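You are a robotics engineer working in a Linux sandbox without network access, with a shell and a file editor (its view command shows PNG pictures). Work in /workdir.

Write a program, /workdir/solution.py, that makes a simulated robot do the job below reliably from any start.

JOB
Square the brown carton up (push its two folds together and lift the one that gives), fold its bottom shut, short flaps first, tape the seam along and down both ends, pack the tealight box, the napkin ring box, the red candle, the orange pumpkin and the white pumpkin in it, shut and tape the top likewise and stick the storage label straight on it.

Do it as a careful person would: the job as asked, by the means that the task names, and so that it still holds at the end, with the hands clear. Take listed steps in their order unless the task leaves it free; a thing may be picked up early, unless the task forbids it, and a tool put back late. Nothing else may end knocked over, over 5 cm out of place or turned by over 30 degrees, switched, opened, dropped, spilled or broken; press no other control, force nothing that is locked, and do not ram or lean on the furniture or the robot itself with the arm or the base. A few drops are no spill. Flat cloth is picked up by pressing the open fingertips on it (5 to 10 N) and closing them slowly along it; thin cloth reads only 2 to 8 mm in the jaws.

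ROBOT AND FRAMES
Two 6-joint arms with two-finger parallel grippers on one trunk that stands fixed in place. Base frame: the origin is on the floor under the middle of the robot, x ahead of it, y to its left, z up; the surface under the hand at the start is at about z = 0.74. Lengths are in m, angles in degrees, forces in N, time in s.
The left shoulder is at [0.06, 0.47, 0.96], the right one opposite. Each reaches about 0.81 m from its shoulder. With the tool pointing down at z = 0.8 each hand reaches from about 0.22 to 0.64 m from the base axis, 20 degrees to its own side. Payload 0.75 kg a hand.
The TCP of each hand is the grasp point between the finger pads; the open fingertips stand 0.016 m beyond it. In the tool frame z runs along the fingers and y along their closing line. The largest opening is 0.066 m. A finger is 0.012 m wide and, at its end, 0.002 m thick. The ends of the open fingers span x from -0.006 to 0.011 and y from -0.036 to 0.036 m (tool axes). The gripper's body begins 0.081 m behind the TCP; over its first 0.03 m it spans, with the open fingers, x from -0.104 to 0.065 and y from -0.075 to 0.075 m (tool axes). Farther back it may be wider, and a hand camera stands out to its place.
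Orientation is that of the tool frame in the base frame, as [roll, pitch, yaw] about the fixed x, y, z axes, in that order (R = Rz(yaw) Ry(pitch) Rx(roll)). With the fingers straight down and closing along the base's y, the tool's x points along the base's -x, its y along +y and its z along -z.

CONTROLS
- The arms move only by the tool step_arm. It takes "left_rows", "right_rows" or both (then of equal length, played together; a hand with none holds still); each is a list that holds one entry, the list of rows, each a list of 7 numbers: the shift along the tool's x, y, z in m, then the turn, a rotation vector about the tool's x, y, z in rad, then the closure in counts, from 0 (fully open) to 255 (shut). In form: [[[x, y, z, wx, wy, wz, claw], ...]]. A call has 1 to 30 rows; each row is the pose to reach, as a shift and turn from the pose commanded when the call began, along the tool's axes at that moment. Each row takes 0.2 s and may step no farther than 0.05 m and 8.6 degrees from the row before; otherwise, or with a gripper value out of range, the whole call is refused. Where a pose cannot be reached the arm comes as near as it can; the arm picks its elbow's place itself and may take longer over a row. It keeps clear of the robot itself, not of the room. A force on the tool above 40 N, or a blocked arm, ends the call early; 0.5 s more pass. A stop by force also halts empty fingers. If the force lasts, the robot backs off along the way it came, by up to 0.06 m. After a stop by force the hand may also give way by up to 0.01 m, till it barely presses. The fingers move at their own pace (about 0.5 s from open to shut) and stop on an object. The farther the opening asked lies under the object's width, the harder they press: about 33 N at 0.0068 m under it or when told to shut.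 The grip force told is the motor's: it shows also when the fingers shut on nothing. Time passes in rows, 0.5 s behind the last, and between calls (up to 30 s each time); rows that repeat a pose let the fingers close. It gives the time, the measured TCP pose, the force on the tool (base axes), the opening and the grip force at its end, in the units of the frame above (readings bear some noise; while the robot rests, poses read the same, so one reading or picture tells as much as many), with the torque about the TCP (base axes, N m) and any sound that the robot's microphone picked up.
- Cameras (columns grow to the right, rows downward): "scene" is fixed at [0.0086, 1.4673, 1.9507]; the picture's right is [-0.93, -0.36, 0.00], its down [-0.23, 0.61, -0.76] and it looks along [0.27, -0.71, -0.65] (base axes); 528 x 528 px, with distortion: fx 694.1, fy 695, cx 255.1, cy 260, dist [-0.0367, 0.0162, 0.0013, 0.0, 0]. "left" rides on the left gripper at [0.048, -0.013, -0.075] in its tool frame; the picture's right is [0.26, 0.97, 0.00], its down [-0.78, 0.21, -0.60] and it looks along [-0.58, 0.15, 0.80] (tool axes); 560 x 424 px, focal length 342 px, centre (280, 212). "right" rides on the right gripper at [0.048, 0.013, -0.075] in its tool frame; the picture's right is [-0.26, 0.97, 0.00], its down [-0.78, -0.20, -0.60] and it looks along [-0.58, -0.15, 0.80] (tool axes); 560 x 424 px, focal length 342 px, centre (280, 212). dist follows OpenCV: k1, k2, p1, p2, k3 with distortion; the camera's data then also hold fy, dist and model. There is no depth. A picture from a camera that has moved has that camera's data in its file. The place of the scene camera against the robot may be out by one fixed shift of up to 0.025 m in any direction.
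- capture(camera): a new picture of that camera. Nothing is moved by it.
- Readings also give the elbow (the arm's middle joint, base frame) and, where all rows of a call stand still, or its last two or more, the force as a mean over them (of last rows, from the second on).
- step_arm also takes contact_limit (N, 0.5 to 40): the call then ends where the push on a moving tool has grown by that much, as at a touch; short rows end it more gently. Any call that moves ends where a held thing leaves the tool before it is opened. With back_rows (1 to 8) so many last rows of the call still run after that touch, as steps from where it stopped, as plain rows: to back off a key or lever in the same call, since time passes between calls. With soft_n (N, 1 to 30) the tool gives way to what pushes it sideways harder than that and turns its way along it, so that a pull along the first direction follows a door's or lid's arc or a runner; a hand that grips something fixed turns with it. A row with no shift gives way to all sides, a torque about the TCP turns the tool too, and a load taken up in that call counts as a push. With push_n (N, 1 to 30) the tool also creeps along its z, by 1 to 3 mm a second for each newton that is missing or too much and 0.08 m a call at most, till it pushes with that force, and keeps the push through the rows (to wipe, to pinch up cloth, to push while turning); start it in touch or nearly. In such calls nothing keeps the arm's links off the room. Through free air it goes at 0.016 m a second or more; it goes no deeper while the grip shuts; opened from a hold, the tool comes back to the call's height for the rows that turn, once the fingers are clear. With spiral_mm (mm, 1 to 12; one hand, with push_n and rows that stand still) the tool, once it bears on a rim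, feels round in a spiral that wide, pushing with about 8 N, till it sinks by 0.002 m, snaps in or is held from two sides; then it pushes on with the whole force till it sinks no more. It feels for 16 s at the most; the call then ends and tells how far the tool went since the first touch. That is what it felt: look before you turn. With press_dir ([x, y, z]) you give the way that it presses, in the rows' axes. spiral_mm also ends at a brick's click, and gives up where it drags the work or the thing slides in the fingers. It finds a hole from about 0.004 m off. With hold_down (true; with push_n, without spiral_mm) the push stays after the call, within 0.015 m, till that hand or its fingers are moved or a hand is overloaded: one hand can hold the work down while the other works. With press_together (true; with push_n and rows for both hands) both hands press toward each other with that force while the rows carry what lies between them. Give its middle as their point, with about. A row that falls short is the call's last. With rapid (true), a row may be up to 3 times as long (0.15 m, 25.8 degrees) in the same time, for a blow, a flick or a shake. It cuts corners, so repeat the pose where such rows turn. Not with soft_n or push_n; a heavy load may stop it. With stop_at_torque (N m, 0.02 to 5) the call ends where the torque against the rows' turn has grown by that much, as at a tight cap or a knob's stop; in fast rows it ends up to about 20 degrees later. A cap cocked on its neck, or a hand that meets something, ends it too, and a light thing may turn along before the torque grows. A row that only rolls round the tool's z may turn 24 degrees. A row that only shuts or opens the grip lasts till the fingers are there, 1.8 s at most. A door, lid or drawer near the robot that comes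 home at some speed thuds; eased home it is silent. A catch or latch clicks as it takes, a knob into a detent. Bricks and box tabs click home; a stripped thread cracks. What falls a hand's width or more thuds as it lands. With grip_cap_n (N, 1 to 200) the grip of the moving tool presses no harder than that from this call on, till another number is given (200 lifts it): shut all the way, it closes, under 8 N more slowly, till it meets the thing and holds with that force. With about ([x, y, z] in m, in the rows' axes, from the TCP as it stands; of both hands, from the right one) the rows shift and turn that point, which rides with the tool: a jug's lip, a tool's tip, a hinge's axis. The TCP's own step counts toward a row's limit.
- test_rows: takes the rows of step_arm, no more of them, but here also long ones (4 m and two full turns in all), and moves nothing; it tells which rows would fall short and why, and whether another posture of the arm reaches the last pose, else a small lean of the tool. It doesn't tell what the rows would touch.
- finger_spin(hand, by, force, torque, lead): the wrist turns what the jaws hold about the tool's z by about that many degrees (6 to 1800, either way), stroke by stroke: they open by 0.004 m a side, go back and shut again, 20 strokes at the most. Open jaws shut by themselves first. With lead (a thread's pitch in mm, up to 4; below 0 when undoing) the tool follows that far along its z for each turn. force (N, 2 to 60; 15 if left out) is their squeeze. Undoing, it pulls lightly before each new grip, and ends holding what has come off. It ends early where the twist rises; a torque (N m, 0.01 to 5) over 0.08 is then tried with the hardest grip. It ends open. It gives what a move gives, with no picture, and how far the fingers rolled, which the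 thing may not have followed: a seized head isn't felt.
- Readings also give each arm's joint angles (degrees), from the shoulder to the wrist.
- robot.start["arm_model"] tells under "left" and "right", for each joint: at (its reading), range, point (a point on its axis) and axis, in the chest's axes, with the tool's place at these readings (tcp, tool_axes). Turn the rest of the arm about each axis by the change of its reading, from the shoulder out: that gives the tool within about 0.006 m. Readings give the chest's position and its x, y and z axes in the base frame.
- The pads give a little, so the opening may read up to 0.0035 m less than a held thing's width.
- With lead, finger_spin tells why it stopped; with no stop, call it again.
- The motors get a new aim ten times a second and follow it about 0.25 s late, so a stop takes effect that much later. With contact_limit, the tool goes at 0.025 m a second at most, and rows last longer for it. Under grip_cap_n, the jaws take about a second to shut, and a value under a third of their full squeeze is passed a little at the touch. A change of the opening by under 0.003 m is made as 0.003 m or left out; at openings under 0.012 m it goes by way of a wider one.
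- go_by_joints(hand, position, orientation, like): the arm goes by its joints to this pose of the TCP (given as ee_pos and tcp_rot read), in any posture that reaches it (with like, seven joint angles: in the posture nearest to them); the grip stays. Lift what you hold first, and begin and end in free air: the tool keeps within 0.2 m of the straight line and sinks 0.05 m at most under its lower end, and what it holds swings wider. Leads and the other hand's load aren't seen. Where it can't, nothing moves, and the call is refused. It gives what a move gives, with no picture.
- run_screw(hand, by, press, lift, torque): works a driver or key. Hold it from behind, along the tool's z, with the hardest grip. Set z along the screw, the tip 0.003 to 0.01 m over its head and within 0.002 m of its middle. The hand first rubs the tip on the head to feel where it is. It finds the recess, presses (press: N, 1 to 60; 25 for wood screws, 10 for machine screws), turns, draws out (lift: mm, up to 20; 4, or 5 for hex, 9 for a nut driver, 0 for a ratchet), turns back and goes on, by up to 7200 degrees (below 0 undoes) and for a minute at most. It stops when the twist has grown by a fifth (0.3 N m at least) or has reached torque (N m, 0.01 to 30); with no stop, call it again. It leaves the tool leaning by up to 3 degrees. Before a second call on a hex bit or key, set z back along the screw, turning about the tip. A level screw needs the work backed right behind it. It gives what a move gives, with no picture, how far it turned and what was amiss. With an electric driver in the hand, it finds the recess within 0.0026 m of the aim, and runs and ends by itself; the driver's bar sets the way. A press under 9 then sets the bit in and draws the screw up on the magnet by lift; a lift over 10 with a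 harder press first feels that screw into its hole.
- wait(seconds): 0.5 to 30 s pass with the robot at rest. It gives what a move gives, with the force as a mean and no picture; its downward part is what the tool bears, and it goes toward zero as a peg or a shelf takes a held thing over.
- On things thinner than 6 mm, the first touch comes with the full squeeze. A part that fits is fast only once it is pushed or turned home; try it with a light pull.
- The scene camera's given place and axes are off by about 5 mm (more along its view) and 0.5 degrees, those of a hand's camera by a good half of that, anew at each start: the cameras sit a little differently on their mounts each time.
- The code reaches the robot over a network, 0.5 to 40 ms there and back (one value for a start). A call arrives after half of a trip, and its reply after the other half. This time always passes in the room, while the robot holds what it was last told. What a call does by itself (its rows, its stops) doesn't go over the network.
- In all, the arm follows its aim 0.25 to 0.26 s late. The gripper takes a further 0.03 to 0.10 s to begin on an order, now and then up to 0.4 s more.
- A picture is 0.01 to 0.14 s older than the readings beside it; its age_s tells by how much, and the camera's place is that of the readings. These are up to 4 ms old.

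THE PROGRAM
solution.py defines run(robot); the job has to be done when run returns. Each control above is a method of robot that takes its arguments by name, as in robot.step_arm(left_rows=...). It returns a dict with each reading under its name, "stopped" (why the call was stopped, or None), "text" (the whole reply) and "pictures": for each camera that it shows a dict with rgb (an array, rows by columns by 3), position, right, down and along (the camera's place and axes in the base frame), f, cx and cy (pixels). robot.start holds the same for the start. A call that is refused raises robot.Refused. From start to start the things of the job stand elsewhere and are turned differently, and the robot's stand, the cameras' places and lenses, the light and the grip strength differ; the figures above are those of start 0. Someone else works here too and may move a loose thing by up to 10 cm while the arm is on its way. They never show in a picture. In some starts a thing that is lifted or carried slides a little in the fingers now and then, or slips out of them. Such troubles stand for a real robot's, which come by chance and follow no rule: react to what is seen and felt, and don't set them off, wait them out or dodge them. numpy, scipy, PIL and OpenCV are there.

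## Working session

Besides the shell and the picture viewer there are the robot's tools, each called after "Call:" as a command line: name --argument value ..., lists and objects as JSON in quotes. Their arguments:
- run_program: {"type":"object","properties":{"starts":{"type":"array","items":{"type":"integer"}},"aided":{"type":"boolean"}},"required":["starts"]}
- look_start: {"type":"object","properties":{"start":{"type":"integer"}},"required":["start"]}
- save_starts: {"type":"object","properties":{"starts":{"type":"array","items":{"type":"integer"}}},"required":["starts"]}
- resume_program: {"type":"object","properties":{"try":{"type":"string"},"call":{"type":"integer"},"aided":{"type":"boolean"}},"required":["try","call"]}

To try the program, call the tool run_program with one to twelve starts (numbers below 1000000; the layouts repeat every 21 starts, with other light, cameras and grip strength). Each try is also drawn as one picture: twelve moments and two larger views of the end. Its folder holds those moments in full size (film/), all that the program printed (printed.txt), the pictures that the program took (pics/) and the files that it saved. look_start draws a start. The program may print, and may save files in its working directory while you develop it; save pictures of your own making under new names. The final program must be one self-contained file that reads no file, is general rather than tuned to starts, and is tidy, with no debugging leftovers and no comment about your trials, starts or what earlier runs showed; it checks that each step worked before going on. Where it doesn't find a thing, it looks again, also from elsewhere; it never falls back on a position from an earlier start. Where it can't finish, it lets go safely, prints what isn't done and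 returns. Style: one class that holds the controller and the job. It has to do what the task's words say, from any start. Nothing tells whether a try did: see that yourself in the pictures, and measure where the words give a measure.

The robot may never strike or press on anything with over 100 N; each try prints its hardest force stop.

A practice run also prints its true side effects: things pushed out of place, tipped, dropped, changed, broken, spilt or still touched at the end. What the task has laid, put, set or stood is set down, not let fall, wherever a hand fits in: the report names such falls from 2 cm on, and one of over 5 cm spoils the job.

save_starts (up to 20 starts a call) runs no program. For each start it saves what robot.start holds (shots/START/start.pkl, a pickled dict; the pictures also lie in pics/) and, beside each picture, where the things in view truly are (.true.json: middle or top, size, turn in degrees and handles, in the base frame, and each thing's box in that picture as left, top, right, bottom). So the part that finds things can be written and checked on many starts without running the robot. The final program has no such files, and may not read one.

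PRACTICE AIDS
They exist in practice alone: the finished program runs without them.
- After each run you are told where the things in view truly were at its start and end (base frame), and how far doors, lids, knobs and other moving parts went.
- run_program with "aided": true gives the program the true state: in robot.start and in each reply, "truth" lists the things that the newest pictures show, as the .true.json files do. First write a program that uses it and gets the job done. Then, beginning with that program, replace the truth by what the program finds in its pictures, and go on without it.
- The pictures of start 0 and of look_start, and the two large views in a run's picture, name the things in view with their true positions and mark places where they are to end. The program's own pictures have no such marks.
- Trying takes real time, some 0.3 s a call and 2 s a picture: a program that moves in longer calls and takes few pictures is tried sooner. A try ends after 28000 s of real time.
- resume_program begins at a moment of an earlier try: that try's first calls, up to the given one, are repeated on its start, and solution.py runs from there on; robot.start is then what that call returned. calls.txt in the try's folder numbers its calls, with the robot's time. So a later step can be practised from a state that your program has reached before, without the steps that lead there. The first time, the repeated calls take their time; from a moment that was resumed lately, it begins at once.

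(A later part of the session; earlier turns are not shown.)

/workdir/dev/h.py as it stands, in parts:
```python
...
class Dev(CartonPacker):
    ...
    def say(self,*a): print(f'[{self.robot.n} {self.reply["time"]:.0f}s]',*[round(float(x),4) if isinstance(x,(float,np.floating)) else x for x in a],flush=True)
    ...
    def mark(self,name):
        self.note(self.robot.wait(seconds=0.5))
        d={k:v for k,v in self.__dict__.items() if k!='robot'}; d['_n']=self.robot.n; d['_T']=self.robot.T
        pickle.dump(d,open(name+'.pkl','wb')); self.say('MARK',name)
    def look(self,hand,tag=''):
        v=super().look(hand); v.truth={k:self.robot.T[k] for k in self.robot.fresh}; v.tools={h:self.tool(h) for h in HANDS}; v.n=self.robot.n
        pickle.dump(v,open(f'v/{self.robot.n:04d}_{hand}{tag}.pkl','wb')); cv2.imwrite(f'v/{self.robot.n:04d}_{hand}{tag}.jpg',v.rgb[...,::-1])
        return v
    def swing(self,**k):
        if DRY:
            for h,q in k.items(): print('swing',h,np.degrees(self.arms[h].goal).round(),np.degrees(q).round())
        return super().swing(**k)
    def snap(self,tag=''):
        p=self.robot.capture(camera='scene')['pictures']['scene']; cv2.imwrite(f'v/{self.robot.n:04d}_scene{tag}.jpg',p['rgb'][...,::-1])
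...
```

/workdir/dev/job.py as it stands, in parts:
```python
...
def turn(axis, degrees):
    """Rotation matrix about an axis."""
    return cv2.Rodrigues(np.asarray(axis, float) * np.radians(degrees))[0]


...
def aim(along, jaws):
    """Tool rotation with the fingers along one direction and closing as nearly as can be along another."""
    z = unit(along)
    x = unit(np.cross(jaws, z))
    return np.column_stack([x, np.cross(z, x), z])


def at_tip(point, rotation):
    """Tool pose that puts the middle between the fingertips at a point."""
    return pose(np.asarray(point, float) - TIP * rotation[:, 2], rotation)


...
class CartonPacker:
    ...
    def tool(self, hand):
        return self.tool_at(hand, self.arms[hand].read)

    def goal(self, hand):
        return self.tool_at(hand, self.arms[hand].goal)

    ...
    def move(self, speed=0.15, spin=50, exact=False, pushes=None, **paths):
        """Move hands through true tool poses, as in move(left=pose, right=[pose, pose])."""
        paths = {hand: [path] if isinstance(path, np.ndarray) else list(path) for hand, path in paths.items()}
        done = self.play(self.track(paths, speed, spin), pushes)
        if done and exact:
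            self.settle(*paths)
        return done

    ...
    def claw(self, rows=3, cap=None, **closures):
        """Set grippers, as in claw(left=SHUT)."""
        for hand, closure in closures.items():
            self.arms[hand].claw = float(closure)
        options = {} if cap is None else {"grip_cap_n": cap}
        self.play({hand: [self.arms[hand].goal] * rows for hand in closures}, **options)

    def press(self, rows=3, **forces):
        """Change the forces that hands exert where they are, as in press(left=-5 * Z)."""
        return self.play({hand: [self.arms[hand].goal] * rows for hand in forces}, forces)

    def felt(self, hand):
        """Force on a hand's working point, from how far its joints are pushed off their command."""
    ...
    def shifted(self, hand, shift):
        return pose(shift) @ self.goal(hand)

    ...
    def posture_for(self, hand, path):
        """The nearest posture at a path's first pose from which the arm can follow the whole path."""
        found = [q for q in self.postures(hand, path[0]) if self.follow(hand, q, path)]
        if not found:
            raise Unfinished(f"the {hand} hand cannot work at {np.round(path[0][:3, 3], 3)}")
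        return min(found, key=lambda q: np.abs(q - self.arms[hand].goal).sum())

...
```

```bash
cd /workdir; cat src/20_calib.py src/30_see.py; cat dev/h.py dev/build.py dev/dry.py dev/geo.py dev/tv.sh dev/mont.py
```

```text
    # ---------------------------------------------------------------- cameras and calibration

    def look(self, hand):
        """A picture from a hand's camera, with the camera's true pose."""
        shot = self.robot.capture(camera=hand)["pictures"][hand]
        arm = self.arms[hand]
        told = pose(shot["position"], aim(shot["along"], shot["down"])) @ inverse(camera_mount(hand))
        q = nearest_posture(hand, told, arm.read)[0]
        view = SimpleNamespace(hand=hand, q=q if np.abs(q - arm.read).max() < 0.03 else arm.read,
                               rgb=np.asarray(shot["rgb"], np.uint8), f=shot["f"],
                               centre=np.array([shot["cx"], shot["cy"]]) - 0.5)
        view.frame = self.tool_at(hand, view.q) @ arm.mount
        view.clear = self.past_fingers(view, arm.width)
        return view

    @staticmethod
    def past_fingers(view, width):
        """The part of a hand's picture that its own fingers leave free."""
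        hidden = np.zeros(view.rgb.shape[:2], np.uint8)
        for outline in ([(0, 262), (162, 156), (182, 188), (135, 424), (0, 424)],
                        [(378, 100), (560, 110), (560, 424), (520, 424), (378, 140)]):
            cv2.fillPoly(hidden, [np.array(outline)], 1)
        return (hidden if view.hand == "right" else hidden[:, ::-1]) == 0

    @staticmethod
    def tie_points(views):
        """Pairs of rays to the same spot from two views: (first view, second view, first ray, second ray)."""
        sift = cv2.SIFT_create(1500, contrastThreshold=0.012, enable_precise_upscale=True)
        spots = []
        for view in views:
            grey = cv2.cvtColor((255 * (view.rgb / 255) ** 0.6).astype(np.uint8), cv2.COLOR_RGB2GRAY)
            keys, marks = sift.detectAndCompute(grey, view.clear.astype(np.uint8))
            spots.append(None if len(keys) < 20 else
                         (sight(view, [key.pt for key in keys]), np.sqrt(marks / marks.sum(1, keepdims=True))))
        ties = []
        for i, j in itertools.combinations(range(len(views)), 2):
            base = views[j].frame[:3, 3] - views[i].frame[:3, 3]
            if spots[i] is None or spots[j] is None or np.linalg.norm(base) < 0.04:
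                continue
            unlike = np.sqrt(np.maximum(2 - 2 * spots[i][1] @ spots[j][1].T, 0))
            best, two = unlike.argmin(1), np.partition(unlike, 1, axis=1)
            sure = (two[:, 0] < 0.8 * two[:, 1]) & (unlike.argmin(0)[best] == np.arange(len(best)))
            a, b = spots[i][0][sure], spots[j][0][best[sure]]
            near = np.abs(np.cross(a @ views[i].frame[:3, :3].T, b @ views[j].frame[:3, :3].T) @ unit(base)) < 0.17
            a, b = a[near], b[near]
            if len(a) < 12:
                continue
            agree = cv2.findEssentialMat(a[:, :2] / a[:, 2:], b[:, :2] / b[:, 2:], np.eye(3),
                                         cv2.RANSAC, 0.999, 1.0 / views[i].f)[1]
            if agree is not None and agree.sum() >= 12:
                ties += [(i, j, a[k], b[k]) for k in np.flatnonzero(agree)]
        return [np.array(column) for column in zip(*ties)]

    def set_calibration(self, values):
        for hand, v in zip(HANDS, values.reshape(2, -1)):
            arm = self.arms[hand]
            arm.offsets = v[:6]
            arm.mount = pose(v[6:9]) @ camera_mount(hand) @ small_motion(np.zeros(3), v[9:12])
            arm.base = pose(SHOULDER[hand]) @ small_motion(v[12:15], [v[15], v[16], 0]) @ pose(-SHOULDER[hand])

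    def calibrate(self, views):
        """Fit joint offsets and camera mounts so that all views agree on the spots that they share."""
        ties = self.tie_points(views)
        if not ties or len(ties[0]) < 300:
            return False
        first, second, ray_a, ray_b = ties
        spread = np.tile(np.r_[np.radians([0.7, 0.4, 0.4, 3, 3, 3]), [0.002] * 3, np.radians([0.25] * 3),
                               [0.003] * 3, np.radians([0.2] * 2)], 2)

        def misses(values):
            self.set_calibration(values)
            frames = np.array([self.tool_at(v.hand, v.q) @ self.arms[v.hand].mount for v in views])
            a = np.einsum("nij,nj->ni", frames[first, :3, :3], ray_a)
            b = np.einsum("nij,nj->ni", frames[second, :3, :3], ray_b)
            base = unit(frames[second, :3, 3] - frames[first, :3, 3])
            scale = np.sqrt(2 - (a * base).sum(1) ** 2 - (b * base).sum(1) ** 2)
            return (np.cross(a, b) * base).sum(1) / scale * views[0].f

        x = np.zeros(len(spread))
        for step in range(16):
            miss = misses(x * spread)
            slope = np.column_stack([(misses((x + 1e-4 * e) * spread) - miss) / 1e-4 for e in np.eye(len(x))])
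            width = max(0.5, 25 * 0.6 ** step)
            weight = 0.5 / (1 + (miss / width) ** 2) ** 2 / width ** 2
            x -= np.linalg.solve(slope.T @ (slope * weight[:, None]) + np.eye(len(x)), slope.T @ (weight * miss) + x)
        miss = misses(x * spread)
        for view in views:
            view.frame = self.tool_at(view.hand, view.q) @ self.arms[view.hand].mount
        self.say("calibration", len(miss), np.median(np.abs(miss)), x.reshape(2, -1))
        return np.median(np.abs(miss)) < 0.5

    def survey(self):
        """Look over the table with both hands, in postures that bring out the errors of all joints."""
        views = []
        for hand in HANDS:
            self.jump(hand, np.radians(SURVEY[0]))
        for postures in zip(SURVEY, SURVEY[:1] + SURVEY[:0:-1]):
            self.swing(**{hand: np.radians(q) for hand, q in zip(HANDS, postures)})
            self.note(self.robot.wait(seconds=0.5))
            views += [self.look(hand) for hand in HANDS]
        if not self.calibrate(views):
            raise Unfinished("the arms could not be calibrated")
        return views

    # ---------------------------------------------------------------- finding things

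    @staticmethod
    def top_view(views, frame, half, step):
        """What the views show on a frame's xy plane, averaged: rows along y, columns along x."""
        xs, ys = np.meshgrid(np.arange(-half[0], half[0] + step / 2, step), np.arange(-half[1], half[1] + step / 2, step))
        points = apply(frame, np.stack([xs, ys, np.zeros_like(xs)], -1))
        total, weights = 0, 1e-9
        for view in views:
            pixels, depth = project(view, points)
            pixels = np.clip(pixels, -9, 2000).astype(np.float32)
            inside = np.minimum(cv2.distanceTransform(np.pad(view.clear, 1).astype(np.uint8), cv2.DIST_L2, 3), 30)
            rays = points - view.frame[:3, 3]
            sharpness = np.abs(rays @ frame[:3, 2]) / np.linalg.norm(rays, axis=-1) ** 2
            weight = (cv2.remap(inside[1:-1, 1:-1], pixels, None, cv2.INTER_LINEAR) * (depth > 0) * sharpness ** 4)[..., None]
            colour = np.log(view.rgb.astype(np.float32) + 6)
            total = total + weight * cv2.remap(colour, pixels, None, cv2.INTER_LINEAR, borderMode=cv2.BORDER_REPLICATE)
            weights = weights + weight
        return (total / weights).astype(np.float32), points

    def find_flat_carton(self, views):
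        """Frame of the lower long wall, found by the two slots between the upper flaps."""
        picture, points = self.top_view(views, pose([0.45, 0.0, TABLE + 0.013]), (0.36, 0.4), 0.001)
        grey = picture.mean(-1)
        dark = np.minimum(cv2.morphologyEx(cv2.GaussianBlur(grey, (0, 0), 0.8), cv2.MORPH_BLACKHAT, np.ones((11, 1))), 0.5)
        best = (-np.inf, None)
        for yaw in np.arange(-35, 35, 0.5):
            xs, ys = np.meshgrid(np.arange(-150, 151), np.arange(-150, 151))
            local = np.stack([xs, ys, 0 * xs], -1) @ turn(Z, yaw)
            along, across = np.abs(local[..., 0]), np.abs(local[..., 1])
            shape = np.clip(2.5 - across, 0, 1) * ((along < 150) * (2.0 * ((along > 55) & (along < 137)) - 1))
            score = cv2.filter2D(dark, -1, shape.astype(np.float32))
            row, column = np.unravel_index(score.argmax(), score.shape)
            if score.max() > best[0]:
                best = (score.max(), pose([*points[row, column, :2], TABLE], turn(Z, yaw)) @ pose([0, 0.05, 0]))
        self.say("flat carton", best[0], best[1][:2, 3], np.degrees(rotvec(best[1][:3, :3]))[2])
        return best[1]

import sys, os, pickle, time
sys.path.insert(0,'/workdir/dev')
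from job import *
np.set_printoptions(precision=4,suppress=True,linewidth=200)
DRY=[]
class Proxy:
    def __init__(s,r): s.r=r; s.n=0; s.start=r.start; s.Refused=r.Refused; s.T={}; s.fresh=set(); s.up(r.start)
    def up(s,x):
        s.fresh=set()
        for t in x.get('truth',[]) or []:
            n=t['name'].replace('brown carton ',''); s.T[n]=t; s.fresh.add(n)
    def __getattr__(s,k):
        f=getattr(s.r,k)
        def g(**a):
            x=f(**a); s.n+=1; s.up(x)
            extra=[l for l in x['text'].split('\n') if not l.startswith(('time:','left_','right_','chest','taken','stops so far','stopped in')) and 'joints allow' not in l]
            if x.get('stopped') or extra: print(f'[{s.n}] !! {k}',x.get('stopped'),extra)
            return x
        return g
class Dev(CartonPacker):
    def __init__(self,robot,state=None):
        if state is None: super().__init__(Proxy(robot))
        else:
            d=pickle.load(open(state if state[0]=='/' else '/workdir/runs/'+state+'.pkl','rb')); n=d.pop('_n'); T=d.pop('_T')
            self.__dict__.update(d); self.robot=Proxy(robot); self.robot.n=n; self.robot.T={**T,**self.robot.T}
            fresh=CartonPacker(robot) if 'left_joint angles' in robot.start else None
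            for h in HANDS:
                for k,v in fresh.arms[h].__dict__.items(): self.arms[h].__dict__.setdefault(k,v)
            for k,v in fresh.__dict__.items(): self.__dict__.setdefault(k,v)
            if 'time' in robot.start: print('resumed',n,self.reply['time'],robot.start['time'])
        os.makedirs('v',exist_ok=True)
    def say(self,*a): print(f'[{self.robot.n} {self.reply["time"]:.0f}s]',*[round(float(x),4) if isinstance(x,(float,np.floating)) else x for x in a],flush=True)
    def note(self,reply):
        super().note(reply)
        with open('log.pk','ab') as f: pickle.dump({h:(self.robot.n,reply['time'],a.sent,a.read,a.goal,a.push,np.array(reply[h+'_force']),np.array(reply[h+'_moment']),a.width) for h,a in self.arms.items()},f)
        return reply
    def mark(self,name):
        self.note(self.robot.wait(seconds=0.5))
        d={k:v for k,v in self.__dict__.items() if k!='robot'}; d['_n']=self.robot.n; d['_T']=self.robot.T
        pickle.dump(d,open(name+'.pkl','wb')); self.say('MARK',name)
    def look(self,hand,tag=''):
        v=super().look(hand); v.truth={k:self.robot.T[k] for k in self.robot.fresh}; v.tools={h:self.tool(h) for h in HANDS}; v.n=self.robot.n
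        pickle.dump(v,open(f'v/{self.robot.n:04d}_{hand}{tag}.pkl','wb')); cv2.imwrite(f'v/{self.robot.n:04d}_{hand}{tag}.jpg',v.rgb[...,::-1])
        return v
    def swing(self,**k):
        if DRY:
            for h,q in k.items(): print('swing',h,np.degrees(self.arms[h].goal).round(),np.degrees(q).round())
        return super().swing(**k)
    def snap(self,tag=''):
        p=self.robot.capture(camera='scene')['pictures']['scene']; cv2.imwrite(f'v/{self.robot.n:04d}_scene{tag}.jpg',p['rgb'][...,::-1])
    def st(self,tag='',hands='lr'):
        T=self.robot.T; F=self.robot.fresh
        a=' '.join(''.join(w[0] for w in n.split())+f'={T[n]["now"]:.1f}' for n in sorted(F) if 'now' in T[n] and abs(T[n]['now'])>0.6 and n!='back wall' and not(n=='left wall' and 'right wall' in F))
        c=T['brown carton'] if 'brown carton' in F else None
        self.say(tag,a,'C(%d %d %d y%d t%d)'%(*np.round(np.array(c['centre'])*1e3),c['yaw'],c['tilt']) if c else '',*['|%s e%d,%d,%d F%.1f,%.1f,%.0f w%.1f'%(h[0],*np.round((self.tool(h)-self.goal(h))[:3,3]*1e3),*self.felt(h),self.arms[h].width*1e3) for h in HANDS if h[0] in hands])

def readlog(run):
    out=[]
    with open(f'/workdir/runs/{run}/log.pk','rb') as f:
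        while True:
            try: out.append(pickle.load(f))
            except EOFError: return out
def true_box(J,off=(-0.001,0.005,0)):
    T=J.robot.T; l,r=np.array(T['left wall']['centre']),np.array(T['right wall']['centre']); d=l-r
    return pose((l+r)/2+off,turn(Z,np.degrees(np.arctan2(-d[0],d[1]))))
import glob
def source():
    return ''.join(open(f).read() for f in sorted(glob.glob('/workdir/src/*.py')))
def write():
    open('/workdir/dev/job.py','w').write(source())
if __name__=='__main__': write()
"""dry run of solution.py on a kinematic fake robot"""
import sys,os,pickle,runpy,io,contextlib
sys.path.insert(0,'/workdir/dev')
import build; build.write()
import h
from h import *
class Fake:
    class Refused(Exception): pass
    def __init__(s): s.start=pickle.load(open('/workdir/shots/5/start.pkl','rb')); s.J=None; s.t=0
    def rep(s):
        d=dict(time=s.t,stopped=None,text='time:')
        for k,a in s.J.arms.items():
            T=arm_chain(k,a.goal)[2]
            d.update({k+'_ee_pos':T[:3,3],k+'_tcp_rot':Rotation.from_matrix(T[:3,:3]).as_euler('xyz',degrees=True),k+'_joint angles':np.degrees(np.insert(a.goal,2,0)),k+'_width':0.066*(1-a.claw/255),k+'_force':np.zeros(3),k+'_moment':np.zeros(3)})
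        return d
    def step_arm(s,**k):
        for n,r in k.items():
            if n.endswith('_rows') and n!='back_rows':
                r=np.array(r[0]); P=[np.eye(4)]+[small_motion(x[:3],x[3:6]) for x in r]; m=len(r)
                g=np.array([gap(a,b) for a,b in zip(P,P[1:])]).max(0)
                assert g[0]<.15 and g[1]<25.8,g
        s.t+=0.2*m+.5; return s.rep()
    def wait(s,seconds): s.t+=seconds; return s.rep()
    def go_by_joints(s,**k): return s.rep()
    def capture(s,camera): return dict(text='taken',stopped=None,pictures=s.start['pictures'])
R=Fake(); init=Dev.__init__
def i2(self,*a): R.J=self; init(self,*a)
Dev.__init__=i2; h.DRY.append(1)
os.makedirs('/tmp/dry',exist_ok=True); os.chdir('/tmp/dry'); os.system('rm -rf /tmp/dry/*')
out=io.StringIO()
try:
    with contextlib.redirect_stdout(out): runpy.run_path('/workdir/solution.py')['run'](R)
    print('dry ok',round(R.t))
finally:
    if '-v' in sys.argv: print(out.getvalue())
import sys; sys.path.insert(0,'/workdir/dev')
import build; build.write()
from h import *
def hand_solids(T): return [block(T,a,b) for a,b in HAND_BLOCKS]
def forearm(hand,T):
    q=arm_postures(hand,T)[0][0]; p=arm_chain(hand,q)[0]
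    return block(pose(p[2],aim(p[3]-p[2],np.cross(Z,p[3]-p[2]))),[-.03,-.035,0],[.03,.035,.3])
def hh(L,R,wl=.066,wr=.066):
    a=apply(L,np.vstack([HAND_POINTS,finger_points(wl)])); b=apply(R,np.vstack([HAND_POINTS,finger_points(wr)]))
    from scipy.spatial import cKDTree
    return min(clearance(a,hand_solids(R)+[forearm('right',R)]),clearance(b,hand_solids(L)+[forearm('left',L)]),cKDTree(a).query(b)[0].min())
def rep(hand,T,w,solids):
    ps,sp=arm_postures(hand,T); ok=[np.round(np.degrees(q[3:])).astype(int).tolist() for q in ps if in_range(q,.08)]
    f=apply(T,finger_points(w)); b=apply(T,HAND_POINTS)
    return '%s spare %d %s fing %s body %d'%(hand[0],sp*1e3,ok,[int(1e3*clearance(f,[s])) for s in solids[4:8]],1e3*clearance(b,solids))
python3 dev/mont.py -c 4 -s ${S:-1.6} -b ${B:-110,150,331,380} runs/$1/v/*scene.jpg
#!/usr/bin/env python3
"""mont.py [-c cols] [-s scale] [-g gamma] files... -> /tmp/a.png"""
import sys, argparse
from PIL import Image, ImageDraw
ap=argparse.ArgumentParser(); ap.add_argument('-c',type=int,default=3); ap.add_argument('-s',type=float,default=1); ap.add_argument('-g',type=float,default=0.7); ap.add_argument('-o',default='/tmp/a.png'); ap.add_argument('-b',default=None); ap.add_argument('f',nargs='+')
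a=ap.parse_args()
ims=[Image.open(f).convert('RGB') for f in a.f]
if a.b: ims=[i.crop(tuple(map(int,a.b.split(',')))) for i in ims]
ims=[i.resize((int(i.width*a.s),int(i.height*a.s)),Image.LANCZOS).point(lambda v:min(255,int(255*(v/255)**a.g))) for i in ims]
w=max(i.width for i in ims); h=max(i.height for i in ims); c=min(a.c,len(ims))
W=Image.new('RGB',(w*c,h*((len(ims)+c-1)//c)))
d=ImageDraw.Draw(W)
for k,i in enumerate(ims):
    W.paste(i,((k%c)*w,(k//c)*h)); p=a.f[k].split('/'); d.text(((k%c)*w+3,(k//c)*h+2),(p[-3][4:]+' ' if len(p)>2 else '')+p[-1][:-4],fill=(0,255,255))
W.save(a.o)
```

```bash
cd /workdir
for r in 011 012 023 025 030; do echo "=== $r"; cat runs/${r}_start5/solution.py; done; cat dev/x_stand.py | head -5
```

```text
=== 011
import sys; sys.path.insert(0,'/workdir/dev')
from h import *
def run(robot):
    J=Dev(robot,'005_start5/cal'); F=J.flat
    def go(**k): J.swing(**{h:J.posture(h,T,np.radians(SURVEY[0])) for h,T in k.items()})
    def lf(p,t): return F@at_tip(p,turn(X,-t)@aim(-Z,X))
    P=J.arms['right'].point=np.array([0.002,-0.033,TIP])
    def rt(p,t):
        R=turn(X,t)@aim(-Z,Y); return F@pose(np.array(p)-R@P,R)
    def tip(h): return apply(inverse(F)@J.tool(h),J.arms[h].point)
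    tl,tr=24,18
    go(left=lf([0,0.135,0.12],tl),right=rt([0,-0.305,0.12],tr))
    J.move(left=lf([0,0.134,0.015],tl),right=rt([0,-0.305,0.015],tr),exact=True)
    for z in (0.006,0.002,-0.002,-0.006):
        if not J.move(left=lf([0,0.134,z],tl),right=rt([0,-0.305,z],tr),speed=0.02): return
        J.st(z); print(tip('left'),tip('right'))
    zl,zr=tip('left')[2],tip('right')[2]
    for dz in (0.009,0.011,0.007):
        J.move(left=lf([0,0.134,zl+0.002],tl),right=rt([0,-0.305,zr+dz],tr),speed=0.02,exact=True)
        J.move(left=lf([0,0.124,zl-0.003],tl),right=rt([0,-0.290,zr+dz],tr),speed=0.02)
        J.press(left=-4*Y,right=4*Y); J.st('4N'); print(tip('left'),tip('right'))
        J.move(right=rt([0,-0.290,zr+dz+0.018],tr),speed=0.03); J.st('lift')
        for f in (8,12,16,20,25):
            if not J.press(left=-f*Y,right=f*Y): break
            J.st(f); print(tip('left'),tip('right'))
            if J.robot.T['right wall']['now']>5 or tip('left')[1]<0.10: break
        J.look('right'); J.look('left')
        if J.robot.T['right wall']['now']>5 or tip('left')[1]<0.10: break
        J.press(left=0*Y,right=0*Y)
    J.snap()
    J.mark('up')
=== 012
import sys; sys.path.insert(0,'/workdir/dev')
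from h import *
def run(robot):
    J=Dev(robot,'011_start5/up'); F=J.flat
    def lf(p,t): return F@at_tip(p,turn(X,-t)@aim(-Z,X))
    P=J.arms['right'].point
    def rt(p,t):
        R=turn(X,t)@aim(-Z,Y); return F@pose(np.array(p)-R@P,R)
    def tip(h): return apply(inverse(F)@J.tool(h),J.arms[h].point)
    def B(th): return np.array([0,-0.116-0.17*np.cos(np.radians(th))-0.004,0.003+0.17*np.sin(np.radians(th))])
    def to(th,f):
        J.move(left=J.goal('left'),right=rt(B(th),18),speed=0.05,pushes=dict(left=-f*Y,right=f*Y)); J.st(th)
    for th,f in ((12,5),(20,3),(30,3),(40,2),(50,2),(60,2)): to(th,f)
    J.look('right'); J.look('left'); J.snap()
    J.mark('60')
    for th,f in ((55,1),(50,0),(45,0),(40,0)): to(th,f)
    J.move(right=J.shifted('right',[0,-0.06,0.0]),speed=0.05); J.st('off')
    for k in range(3): J.note(J.robot.wait(seconds=5)); J.st()
    J.look('right'); J.snap()
=== 023
import sys; sys.path.insert(0,'/workdir/dev')
from h import *
def run(robot):
    J=Dev(robot,'012_start5/60'); F=J.flat
    PL=J.arms['left'].point=np.array([-0.005,0,TIP]); P=J.arms['right'].point
    def lf(p,t):
        R=turn(X,-t)@aim(-Z,X); return pose(np.array(p)-R@PL,R)
    def rt(p,t):
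        R=turn(X,t)@aim(-Z,Y); return pose(np.array(p)-R@P,R)
    def hold(th,slope,psi,yaw,y,lift,el,er):
        v=0.24*Y+turn(X,-th)@Y*0.17; d=np.linalg.norm(v); b=np.degrees(np.arctan2(-v[2],v[1]))
        R=turn(Z,yaw)@turn(X,-slope)@turn(Y,psi)
        A=d/2*Y-turn(X,b)@Y*0.24
        z=-min((R@(A+s*0.14*X))[2] for s in (-1,1))+0.004*np.cos(np.radians(psi))+lift
        K=F@pose([0,y,z],R)
        return K@lf(d/2*Y,90-el),K@rt(-d/2*Y,90-er),K[:3,1]
    last=[np.array((60,24.4,0,0,-0.04,0,41.6,96.4))]
    def to(*a,f=3,n=3):
        W=[hold(*w) for w in np.linspace(last[0],a,n+1)[1:]]; last[0]=np.array(a)
        J.move(left=[w[0] for w in W],right=[w[1] for w in W],speed=0.06,spin=25,pushes=dict(left=-f*W[-1][2],right=f*W[-1][2])); J.st(a[:4])
    print([gap(J.goal(h),w) for h,w in zip(HANDS,hold(60,24.4,0,0,-0.04,0,90.4,47.6))]); last[0][6:]=90.4,47.6
    to(70,3,0,0,-0.02,0,65,40)
    to(100,0,0,0,-0.02,0.003,35,20)
    to(135,0,0,0,-0.02,0.005,25,15,f=4)
    to(135,0,45,0,-0.02,0.01,25,15,f=4)
    to(135,0,90,10,-0.03,0.01,25,5,f=4); J.snap()
    to(135,0,90,35,-0.05,0.004,25,-15,f=4)
    to(135,0,90,35,-0.05,-0.001,25,-15,f=4,n=1);J.snap()
    J.mark('U135')
    to(110,0,90,35,-0.05,-0.001,25,-20,f=1.5)
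    to(90,0,90,35,-0.05,-0.001,25,-25,f=0)
    to(60,0,90,35,-0.05,-0.001,25,-25,f=0)
    J.look('right'); J.look('left'); J.snap(); J.st()
    J.mark('U')
=== 025
import sys; sys.path.insert(0,'/workdir/dev')
from h import *
def run(robot):
    J=Dev(robot,'024_start5/short')
    B=true_box(J)
    def sf(h,a,r,t,up=0):
        a=np.radians(a); p=np.array([0,-0.122+r*np.sin(a)-0.006*np.cos(a),0.052+r*np.cos(a)+0.005*np.sin(a)+up])
        return B@pose(rotation=turn(Z,0 if h=='right' else 180))@at_tip(p,turn(X,t)@aim(-Z,-X))
    for hold in (0.5,5,25):
        for a,r,t in ((50,0.06,25),(80,0.06,22),(100,0.055,22),(120,0.05,22),(138,0.045,18)):
            if not J.move(**{h:sf(h,a,r,t) for h in HANDS},speed=0.05): break
            if hold==5 or a==138: J.st(a)
        J.note(J.robot.wait(seconds=hold)); J.st('held')
        J.move(**{h:sf(h,90,0.03,22,0.07) for h in HANDS},speed=0.08); J.st('off')
    J.mark('short')
    J.note(J.robot.wait(seconds=20)); J.st()
=== 030
import sys; sys.path.insert(0,'/workdir/dev')
from h import *
def run(robot):
    J=Dev(robot,'025_start5/short')
    B=true_box(J)
    def wedge(z,x=0.002): return J.leaned('right',B@at_tip([x,0,0.052+z],turn(Y,-10)@aim(-Z,Y)))
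    FACE=np.array([0.002,0.015,TIP-0.03])
    def edge(side,a,end,up=0):
        p=apply(inverse(B)@flap_frame(B,side,a),[0,0,FLAP]); p[1]=0.119*end; p[2]+=up+0.002
        R=aim([0,-end*np.cos(0.314),-np.sin(0.314)],-Z*end); return B@pose(p-R@(FACE*[1,end,1]),R)
    J.move(left=J.shifted('left',[-0.02,0.07,0.03]),right=J.shifted('right',[0,-0.02,0.03]))
    J.arms['left'].claw=250; J.arms['left'].point=FACE
    J.swing(left=J.posture_for('left',[pose([0,0.03,0])@edge(0,0,1,0.05),edge(0,0,1),edge(0,90,1)]))
    J.move(right=wedge(0.12),left=edge(0,0,1,0.03))
    J.move(right=wedge(0.03),left=edge(0,0,1,0.008),exact=True,speed=0.08); J.st('over')
    if not J.move(right=wedge(-0.017),speed=0.04): return
    J.st('in','r')
    for a in (0,15,30,45):
        if not J.move(left=edge(0,a,1),speed=0.03,pushes={'left':-(5+a/18)*Z}): return
        J.st(a)
    J.snap()
    if not J.move(right=wedge(0.12),speed=0.08): return
    J.st('out')
    J.move(right=J.shifted('right',[0,-0.1,0]))
    for a in (60,75,89):
        if not J.move(left=edge(0,a,1),speed=0.04,pushes={'left':-(5+a/18)*Z}): return
        J.st(a,'l')
    J.arms['right'].claw=250; J.arms['right'].point=FACE*[1,-1,1]
    J.swing(right=J.posture_for('right',[pose([0,-0.03,0])@edge(2,0,-1,0.05),edge(2,0,-1),edge(2,90,-1)]))
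    J.move(right=edge(2,0,-1,0.008),exact=True,speed=0.08)
    for a in (0,15,30,45,60,75,89):
        if not J.move(right=edge(2,a,-1),left=edge(0,min(89,145-a),1),speed=0.04,pushes={'right':-(5+a/18)*Z,'left':-min(10,(95-a)/4)*Z}): return
        J.st(a)
    J.note(J.robot.wait(seconds=5)); J.st('held'); J.snap()
    J.move(left=edge(0,50,1,0.03),right=[edge(2,70,-1),edge(2,50,-1,0.03)],speed=0.08,pushes={h:0*Z for h in HANDS}); J.move(left=J.shifted('left',[0,.03,.05]),right=J.shifted('right',[0,-.05,.05])); J.claw(left=OPEN,right=100); J.look('left'); J.look('right'); J.st('off')
    for h in HANDS: J.arms[h].point=TIP*Z
    J.mark('long')
    G=pose([0.34-0.0014,-0.489+0.004,0.769],turn(Z,10))
    H=J.H=pose([0.058,0,0.011],aim(-Z,Y)); RO=np.array([0.243,-0.033,0])
    J.swing(right=J.posture('right',pose([0,0,0.15])@G@H,np.radians(SURVEY[0])))
    J.move(right=G@H,exact=True,speed=0.08); J.claw(right=SHUT)
    J.arms['right'].point=apply(inverse(H),RO); J.arms['right'].load=(0.35,apply(inverse(H),[0.125,0.01,0]))
    J.move(right=J.shifted('right',[-0.03,0,0.25]),speed=0.08)
    B=true_box(J)
    def gun(p,al):
        R=turn(X,-al)@np.column_stack([-Z,-Y,-X]); return B@pose(np.array(p)-R@RO,R)@H
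    q=J.posture('right',gun([0,-0.2,0.03],0)); print(np.degrees(q)); J.swing(right=q)
    def hold(z): return B@pose(rotation=turn(Z,180))@at_tip([0,-0.06,z],turn(X,40)@aim(-Z,-X))
    J.swing(left=J.posture('left',hold(0.15))); J.move(left=hold(0.13),exact=True)
    for z in (0.09,0.07,0.063): J.move(left=hold(z),speed=0.03); J.st(z,'l')
    for f in (8,14): J.press(left=-f*Z); J.st(f,'l')
    J.look('left'); J.look('right'); J.snap(); J.st(); print(J.robot.T['red tape gun'])
    J.mark('held')
import sys; sys.path.insert(0,'/workdir/dev')
from h import *
def run(robot):
    J=Dev(robot,'012_start5/60'); F=J.flat
    PL=J.arms['left'].point=np.array([-0.005,0,TIP]); P=J.arms['right'].point
```

```bash
cd /workdir; for r in 014 034 035 036; do echo "=== $r"; cat runs/${r}_start5/solution.py; done; cat runs/036_start5/printed.txt
```

```text
=== 014
import sys; sys.path.insert(0,'/workdir/dev')
from h import *
def run(robot):
    J=Dev(robot,'012_start5/60'); F=J.flat
    PL=J.arms['left'].point=np.array([-0.005,0,TIP])
    def lf(p,t):
        R=turn(X,-t)@aim(-Z,X); return F@pose(np.array(p)-R@PL,R)
    P=J.arms['right'].point
    def rt(p,t):
        R=turn(X,t)@aim(-Z,Y); return F@pose(np.array(p)-R@P,R)
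    def to(th,ph,ya,f):
        A=np.array([0,ya,0.005]); D=A+turn(X,ph)@Y*0.238; B=A-turn(X,ph-th)@Y*0.171
        J.move(left=lf(D,24+ph/3),right=rt(B,18+ph*0.9),speed=0.05,pushes=dict(left=-f*Y,right=f*Y)); J.st(th)
    for a in ((62,10,-0.118,3),(70,25,-0.11,3),(80,32,-0.1,3),(90,40,-0.09,3),(105,48,-0.07,3),(120,54,-0.05,3),(135,60,-0.03,3)): to(*a)
    J.look('right'); J.look('left'); J.snap()
    J.mark('135')
    for a in ((125,50,-0.05,2),(115,40,-0.07,2),(105,25,-0.09,1.5),(95,10,-0.1,1),(85,10,-0.1,0.5)): to(*a)
    J.move(right=J.shifted('right',[0,-0.08,0.0]),left=J.shifted('left',[0,0.06,0.05]),speed=0.05); J.st('off')
    J.note(J.robot.wait(seconds=5)); J.st()
    J.look('right'); J.snap()
=== 034
import sys; sys.path.insert(0,'/workdir/dev')
from h import *
def run(robot):
    J=Dev(robot,'030_start5/held')
    B=true_box(J); H=J.H; RO=np.array([0.243,-0.033,0]); R2=np.array([0.236,-0.033,0]); known=set(J.robot.T)
    def gun(y,z,al):
        R=turn(X,-al)@np.column_stack([-Z,-Y,-X]); return B@pose(np.array([-0.003,y,z])-R@RO,R)@H
    def go(y,z,al,F=(0,0),look=False):
        ok=J.move(right=gun(y,z,al),speed=0.04,pushes={'right':B[:3,:3]@[0,*F]})
        if look: J.look('left'); J.snap()
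        g=J.robot.T['red tape gun']; G=J.tool('right')@inverse(H); hd=np.array(g['handles'][0]); d=B[:3,:3].T@(np.array(g['centre'])-hd); d0=B[:3,:3].T@G[:3,:3]@[.0934,.017,0]
        lag=np.degrees(np.arctan2(d[1],-d[2])-np.arctan2(d0[1],-d0[2])); ro=apply(inverse(B),hd+[-.001,.005,0])+turn(X,lag)@B[:3,:3].T@G[:3,:3]@R2
        J.say((y,z,al,F),'roller',(ro*1e3).round(),'lag %.1f'%lag,J.felt('right').round(1),J.arms['right'].width,[J.robot.T[k]['now'] for k in ('front bottom flap','back bottom flap')])
        return ok
    go(-0.16,0.08,-10); go(-0.11,0.09,-65); go(-0.11,0.075,-65); go(-0.11,0.072,-65,(0,-3)); go(-0.11,0.072,-65,(0,-6)); go(-0.11,0.072,-65,(0,-9),True)
    go(-0.11,0.1,-65); go(-0.03,0.09,10); go(-0.03,0.073,10)
    for f in (2,4,6): go(-0.03,0.07,10,(0,-f))
    go(-0.05,0.07,10,(0,-6)); go(-0.07,0.07,10,(0,-6),True); go(-0.05,0.07,10,(0,-6)); go(-0.02,0.07,10,(0,-6)); go(-0.02,0.07,10,(0,-15)); go(-0.05,0.07,10,(0,-15))
    go(-0.05,0.09,10); go(-0.1,0.13,0,look=True)
    J.press(left=0*Z); J.move(left=J.shifted('left',[0,0.0,0.05])); go(-0.1,0.13,0,look=True)
=== 035
import sys; sys.path.insert(0,'/workdir/dev')
from h import *
def run(robot):
    J=Dev(robot,'005_start5/cal')
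    print(J.robot.T['storage label'],J.robot.T['label feeder'])
    def cam(h,eye,at,down): return pose(eye,aim(np.array(at)-eye,down))@inverse(J.arms[h].mount)
    def lab(tag):
        J.look('right'); J.snap(); t=J.robot.T['storage label']; J.say(tag,t['centre'],t['yaw'],t['tilt'],t['size'],J.felt('right').round(1),J.arms['right'].width)
    J.swing(right=J.posture('right',cam('right',[0.63,-0.12,0.97],[0.82,-0.08,0.82],-Z),np.radians(SURVEY[0]))); J.note(J.robot.wait(seconds=.5)); J.look('right')
    R=turn(Y,35)@aim(X,Z)
    def at(p,back=0): return at_tip(np.array(p)-back*R[:,2],R)
    P=[0.632,-0.436,0.811]
    J.arms['right'].claw=170
    J.swing(right=J.posture('right',at(P,0.1),np.radians(SURVEY[0]))); lab('far')
    J.move(right=[at([0.59,-0.436,0.825]),at([0.605,-0.436,0.815])],exact=True,speed=0.06); J.move(right=at(P),exact=True,speed=0.03); lab('in')
    J.claw(right=SHUT); lab('shut')
    J.move(right=at([0.62,-0.436,0.83]),speed=0.03); lab('pull')
    J.move(right=at([0.58,-0.436,0.92]),speed=0.05); lab('up')
    J.mark('label')
=== 036
import sys; sys.path.insert(0,'/workdir/dev')
from h import *
def run(robot):
    J=Dev(robot,'035_start5/label')
    def lab(tag):
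        J.snap(); t=J.robot.T['storage label']; J.say(tag,t['centre'],t['yaw'],t['tilt'],t['foot_top_z'],J.felt('right').round(1),J.arms['right'].width)
    def at(y,z,p): return at_tip([0.548,y,0.754+z],turn(Z,90)@turn(Y,p)@aim(X,Z))
    def lf(y,z,x=0.548): return at_tip([x,y,0.754+z],turn(Z,35)@turn(X,-50)@aim(-Z,X))
    J.move(right=J.shifted('right',[-0.03,0,0.05]))
    J.swing(right=J.posture_for('right',[at(-0.21,0.15,20),at(-0.21,0.01,47)])); lab('over')
    J.move(right=at(-0.21,0.07,20),speed=0.05); lab('low')
    J.move(right=at(-0.213,0.05,25),speed=0.03); lab('touch')
    J.move(right=at(-0.218,0.025,38),speed=0.03); lab('more')
    J.move(right=at(-0.22,0.01,47),speed=0.03); lab('down')
    J.claw(right=190); lab('open')
    J.move(right=at(-0.25,0.025,47),speed=0.03); lab('out')
    J.move(right=at(-0.25,0.06,60)); J.claw(right=SHUT)
    for y in (-0.175,-0.14,-0.21):
        J.move(right=at(y,0.04,60)); J.move(right=at(y,0.002,60),speed=0.04); J.press(right=-10*Z); J.move(right=at(y,0.04,60),pushes={'right':0*Z}); lab(y)
    J.move(right=at(-0.175,0.002,60),speed=0.04); J.press(right=-3*Z); J.move(right=J.shifted('right',0.02*X),speed=0.03); J.move(right=at(-.25,0.1,60),pushes={'right':0*Z}); lab('drag'); J.st()
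resumed 60 70.9 70.9
[63 76s] over [0.542, -0.18, 0.881] 0.0 35 [0.851, 0.91] [1.9 0.8 0.6] 0.0001
[65 78s] low [0.542, -0.18, 0.799] 0.0 36 [0.769, 0.83] [-1.7 -1.1 -1.6] 0.0001
[67 80s] touch [0.544, -0.181, 0.782] 0.0 33 [0.753, 0.811] [1.8 0.7 2.8] 0.0001
[69 81s] more [0.543, -0.182, 0.771] -1.0 13 [0.753, 0.788] [-0.  -0.2  1.6] 0.0001
[71 82s] down [0.543, -0.181, 0.765] -1.0 4 [0.751, 0.779] [0.8 0.4 5.6] 0.0001
[73 83s] open [0.544, -0.184, 0.763] 0.0 0 [0.753, 0.773] [0.2 0.2 2.3] 0.0171
[75 85s] out [0.546, -0.219, 0.767] -6.0 0 [0.753, 0.782] [3.2 1.7 3. ] 0.0171
[77] !! step_arm None ['heard: thud, thud']
[82 92s] -0.175 [0.265, -0.054, 0.031] -150.0 148 [0.0, 0.063] [-0.7 -0.2 -2.8] 0.0
[87 97s] -0.14 [0.265, -0.054, 0.031] -150.0 148 [0.0, 0.063] [-0.8 -0.4  4.1] 0.0
[92 102s] -0.21 [0.265, -0.054, 0.031] -150.0 148 [0.0, 0.063] [0.4 0.2 3.6] 0.0
[97 108s] drag [0.265, -0.054, 0.031] -150.0 148 [0.0, 0.063] [-0.7 -0.6  2.5] 0.0
[97 108s]  bbf=-0.9 fbf=1.4 lbf=-1.0 lw=4.8 C(315 -333 810 y61 t15) |l e1,0,1 F1.6,-1.3,8 w65.9 |r e2,-2,0 F-0.7,-0.6,3 w0.0
```

View /workdir/start0/pics/000_scene.png

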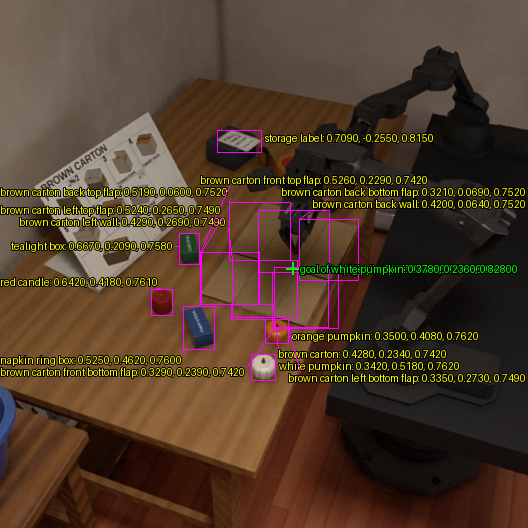

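```bash
cd /workdir; cat > solution.py <<'E'
import sys; sys.path.insert(0,'/workdir/dev')
from h import *
def run(robot):
    J=Dev(robot,'035_start5/label')
    def lab(tag):
        J.snap(); t=J.robot.T['storage label']; J.say(tag,t['centre'],t['yaw'],t['tilt'],t['foot_top_z'],J.felt('right').round(1),J.felt('left').round(1),J.arms['right'].width,((J.tool('right')-J.goal('right'))[:3,3]*1e3).round())
    def at(y,z,p): return at_tip([0.44,y+0.12,0.754+z],turn(Z,90)@turn(Y,p)@aim(X,Z))
    def lf(y,z,x=0.44): return at_tip([x,y+0.12,0.754+z],turn(X,-35)@aim(-Z,X))
    J.move(right=J.shifted('right',[-0.03,0,0.05]))
    J.swing(right=J.posture_for('right',[at(-0.21,0.15,20),at(-0.21,0.01,47)]),left=J.posture_for('left',[lf(-0.1,0.1),lf(-0.16,0)])); lab('over')
    J.move(right=at(-0.21,0.07,20),speed=0.05); 
    J.move(right=[at(-0.213,0.05,25),at(-0.218,0.025,38),at(-0.22,0.01,47)],speed=0.03); lab('down')
    J.move(left=lf(-0.165,0.03)); J.move(left=lf(-0.165,0.0),speed=0.03); J.press(left=-8*Z); lab('held'); J.look('left')
    J.mark('held')
    J.claw(right=190); lab('open')
    for d in (0.005,0.01,0.02,0.03,0.045):
        J.move(right=at(-0.22-d,0.01,47),speed=0.03); lab(d)
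    J.look('left')
    J.move(right=at(-0.28,0.06,47),speed=0.03); lab('out')
    J.move(left=lf(-0.165,0.05),speed=0.03,pushes={'left':0*Z}); lab('off');  J.look('left'); J.look('right')
E
python3 dev/dry.py | tail
```

```text
dry ok 24
```

Call:
resume_program --try "035_start5" --call 60 --aided true

```text
start 5: the program ran to its end; ended at 97 s after 31 calls; force stops 0; side effects: none; picture: runs/037_start5/film.png
truly, at the start (base frame, m): brown carton middle [0.45, -0.015, 0.742], turned -90.0 degrees; tealight box middle [0.5, 0.196, 0.758], turned 86.0 degrees; brown carton inside top [0.4, -0.015, 0.828], turned -90.0 degrees; napkin ring box middle [0.525, 0.389, 0.76], turned -142.0 degrees; red candle middle [0.638, 0.074, 0.761], turned 150.0 degrees; orange pumpkin middle [0.412, 0.186, 0.762], turned -51.0 degrees; white pumpkin middle [0.377, 0.388, 0.762], turned 151.0 degrees; storage label middle [0.675, -0.44, 0.815], turned -90.0 degrees; brown carton back bottom flap middle [0.351, -0.185, 0.752], turned to 0.0 degrees (shut 90.0, open 0.0); brown carton front bottom flap middle [0.351, -0.015, 0.742], turned to 0.0 degrees (shut 90.0, open 0.0); brown carton right bottom flap middle [0.355, -0.22, 0.745], turned to -0.0 degrees (shut 90.0, open 0.0); brown carton left bottom flap middle [0.355, 0.02, 0.749], turned to 0.0 degrees (shut 90.0, open 0.0); brown carton back wall middle [0.45, -0.185, 0.752], turned to 178.0 degrees (shut 90.0, open 0.0); brown carton left wall middle [0.45, 0.02, 0.749], turned to 2.0 degrees (shut 90.0, open 0.0); brown carton right wall middle [0.45, -0.22, 0.745], turned to 2.0 degrees (shut 90.0, open 0.0); brown carton back top flap middle [0.549, -0.185, 0.752], turned to 0.0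 degrees (shut 90.0, open 0.0)
truly, at the end (base frame, m): tealight box middle [0.5, 0.196, 0.758], turned 86.0 degrees; brown carton inside top [0.399, -0.012, 0.828], turned -90.0 degrees; napkin ring box middle [0.525, 0.389, 0.76], turned -142.0 degrees; red candle middle [0.638, 0.074, 0.761], turned 150.0 degrees; orange pumpkin middle [0.412, 0.186, 0.762], turned -51.0 degrees; white pumpkin middle [0.377, 0.388, 0.762], turned 151.0 degrees; storage label middle [0.434, -0.062, 0.753], turned 0.0 degrees; brown carton back wall middle [0.449, -0.182, 0.752], turned to 178.0 degrees (shut 90.0, open 0.0); brown carton right wall middle [0.45, -0.217, 0.745], turned to 2.0 degrees (shut 90.0, open 0.0); brown carton left wall middle [0.448, 0.023, 0.749], turned to 2.0 degrees (shut 90.0, open 0.0); brown carton back bottom flap middle [0.35, -0.182, 0.752], turned to 0.0 degrees (shut 90.0, open 0.0); brown carton right bottom flap middle [0.355, -0.217, 0.745], turned to -0.0 degrees (shut 90.0, open 0.0); brown carton front bottom flap middle [0.349, -0.012, 0.742], turned to 0.0 degrees (shut 90.0, open 0.0); brown carton left bottom flap middle [0.353, 0.023, 0.749], turned to 0.0 degrees (shut 90.0, open 0.0); brown carton back top flap middle [0.548, -0.181, 0.752], turned to 0.0 degrees (shut 90.0, open 0.0); brown carton front top flap middle [0.547, -0.011, 0.742], turned to 0.0 degrees (shut 90.0, open 0.0)
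truly, parts that move: brown carton back bottom flap turns from 90 (shut) to 0 (open) degrees: 0 at the start, 0 to 0 on the way, 0 at the end; brown carton front bottom flap turns from 90 (shut) to 0 (open) degrees: 0 at the start, 0 to 0 on the way, 0 at the end; brown carton right bottom flap turns from 90 (shut) to 0 (open) degrees: -0 at the start, -0 to -0 on the way, -0 at the end; brown carton left bottom flap turns from 90 (shut) to 0 (open) degrees: 0 at the start, 0 to 0 on the way, 0 at the end; brown carton back wall turns from 90 (shut) to 0 (open) degrees: 178 at the start, 178 to 178 on the way, 178 at the end; brown carton left wall turns from 90 (shut) to 0 (open) degrees: 2 at the start, 2 to 2 on the way, 2 at the end; brown carton right wall turns from 90 (shut) to 0 (open) degrees: 2 at the start, 2 to 2 on the way, 2 at the end; brown carton back top flap turns from 90 (shut) to 0 (open) degrees: 0 at the start, 0 to 0 on the way, 0 at the end
resumed 60 70.9 70.9
[63 76s] over [0.434, -0.056, 0.88] 0.0 35 [0.851, 0.909] [ 0.9  1.2 -0.5] [ 1.2 -1.4 -7.5] 0.0001 [-0.  2.  0.]
[66 81s] down [0.437, -0.059, 0.766] -1.0 1 [0.751, 0.781] [ 2.6  2.6 11.1] [ 1.1 -1.3 -5.2] 0.0001 [1. 3. 8.]
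[70 85s] held [0.437, -0.059, 0.766] -1.0 0 [0.751, 0.781] [3.4 3.6 9.9] [-1.6  2.8 14.1] 0.0001 [2. 4. 8.]
[72 86s] MARK held
[74 88s] open [0.437, -0.062, 0.763] -1.0 3 [0.751, 0.774] [1.2 1.4 1.7] [-1.6  2.8 15.9] 0.0171 [2. 3. 7.]
[76 88s] 0.005 [0.437, -0.064, 0.759] -1.0 3 [0.751, 0.767] [ 0.9  1.4 -2.5] [-1.6  2.8 15.9] 0.0171 [1. 2. 3.]
[78 89s] 0.01 [0.437, -0.065, 0.753] -1.0 3 [0.751, 0.756] [ 0.5  0.9 -3.4] [-1.6  2.8 15.9] 0.0171 [-0.  0.  1.]
[80 90s] 0.02 [0.437, -0.065, 0.753] -1.0 3 [0.751, 0.756] [ 0.7  1.1 -3.2] [-1.6  2.8 15.9] 0.0171 [-0.  1. -1.]
[82 91s] 0.03 [0.437, -0.065, 0.753] -1.0 3 [0.751, 0.756] [ 1.2  1.5 -2.1] [-1.6  2.8 15.9] 0.0171 [-0.  0. -1.]
[84 92s] 0.045 [0.437, -0.065, 0.753] -1.0 3 [0.751, 0.755] [ 0.   0.8 -2.8] [-1.6  2.8 15.9] 0.0171 [-0.  2. -0.]
[87 94s] out [0.437, -0.065, 0.753] -1.0 3 [0.751, 0.755] [2.8 2.5 1.8] [-1.6  2.8 15.9] 0.0171 [ 0. -0. -2.]
[89 97s] off [0.434, -0.062, 0.753] 0.0 2 [0.751, 0.755] [2.8 2.5 1.9] [-0.6  1.   0.2] 0.0171 [ 0. -1. -2.]
```

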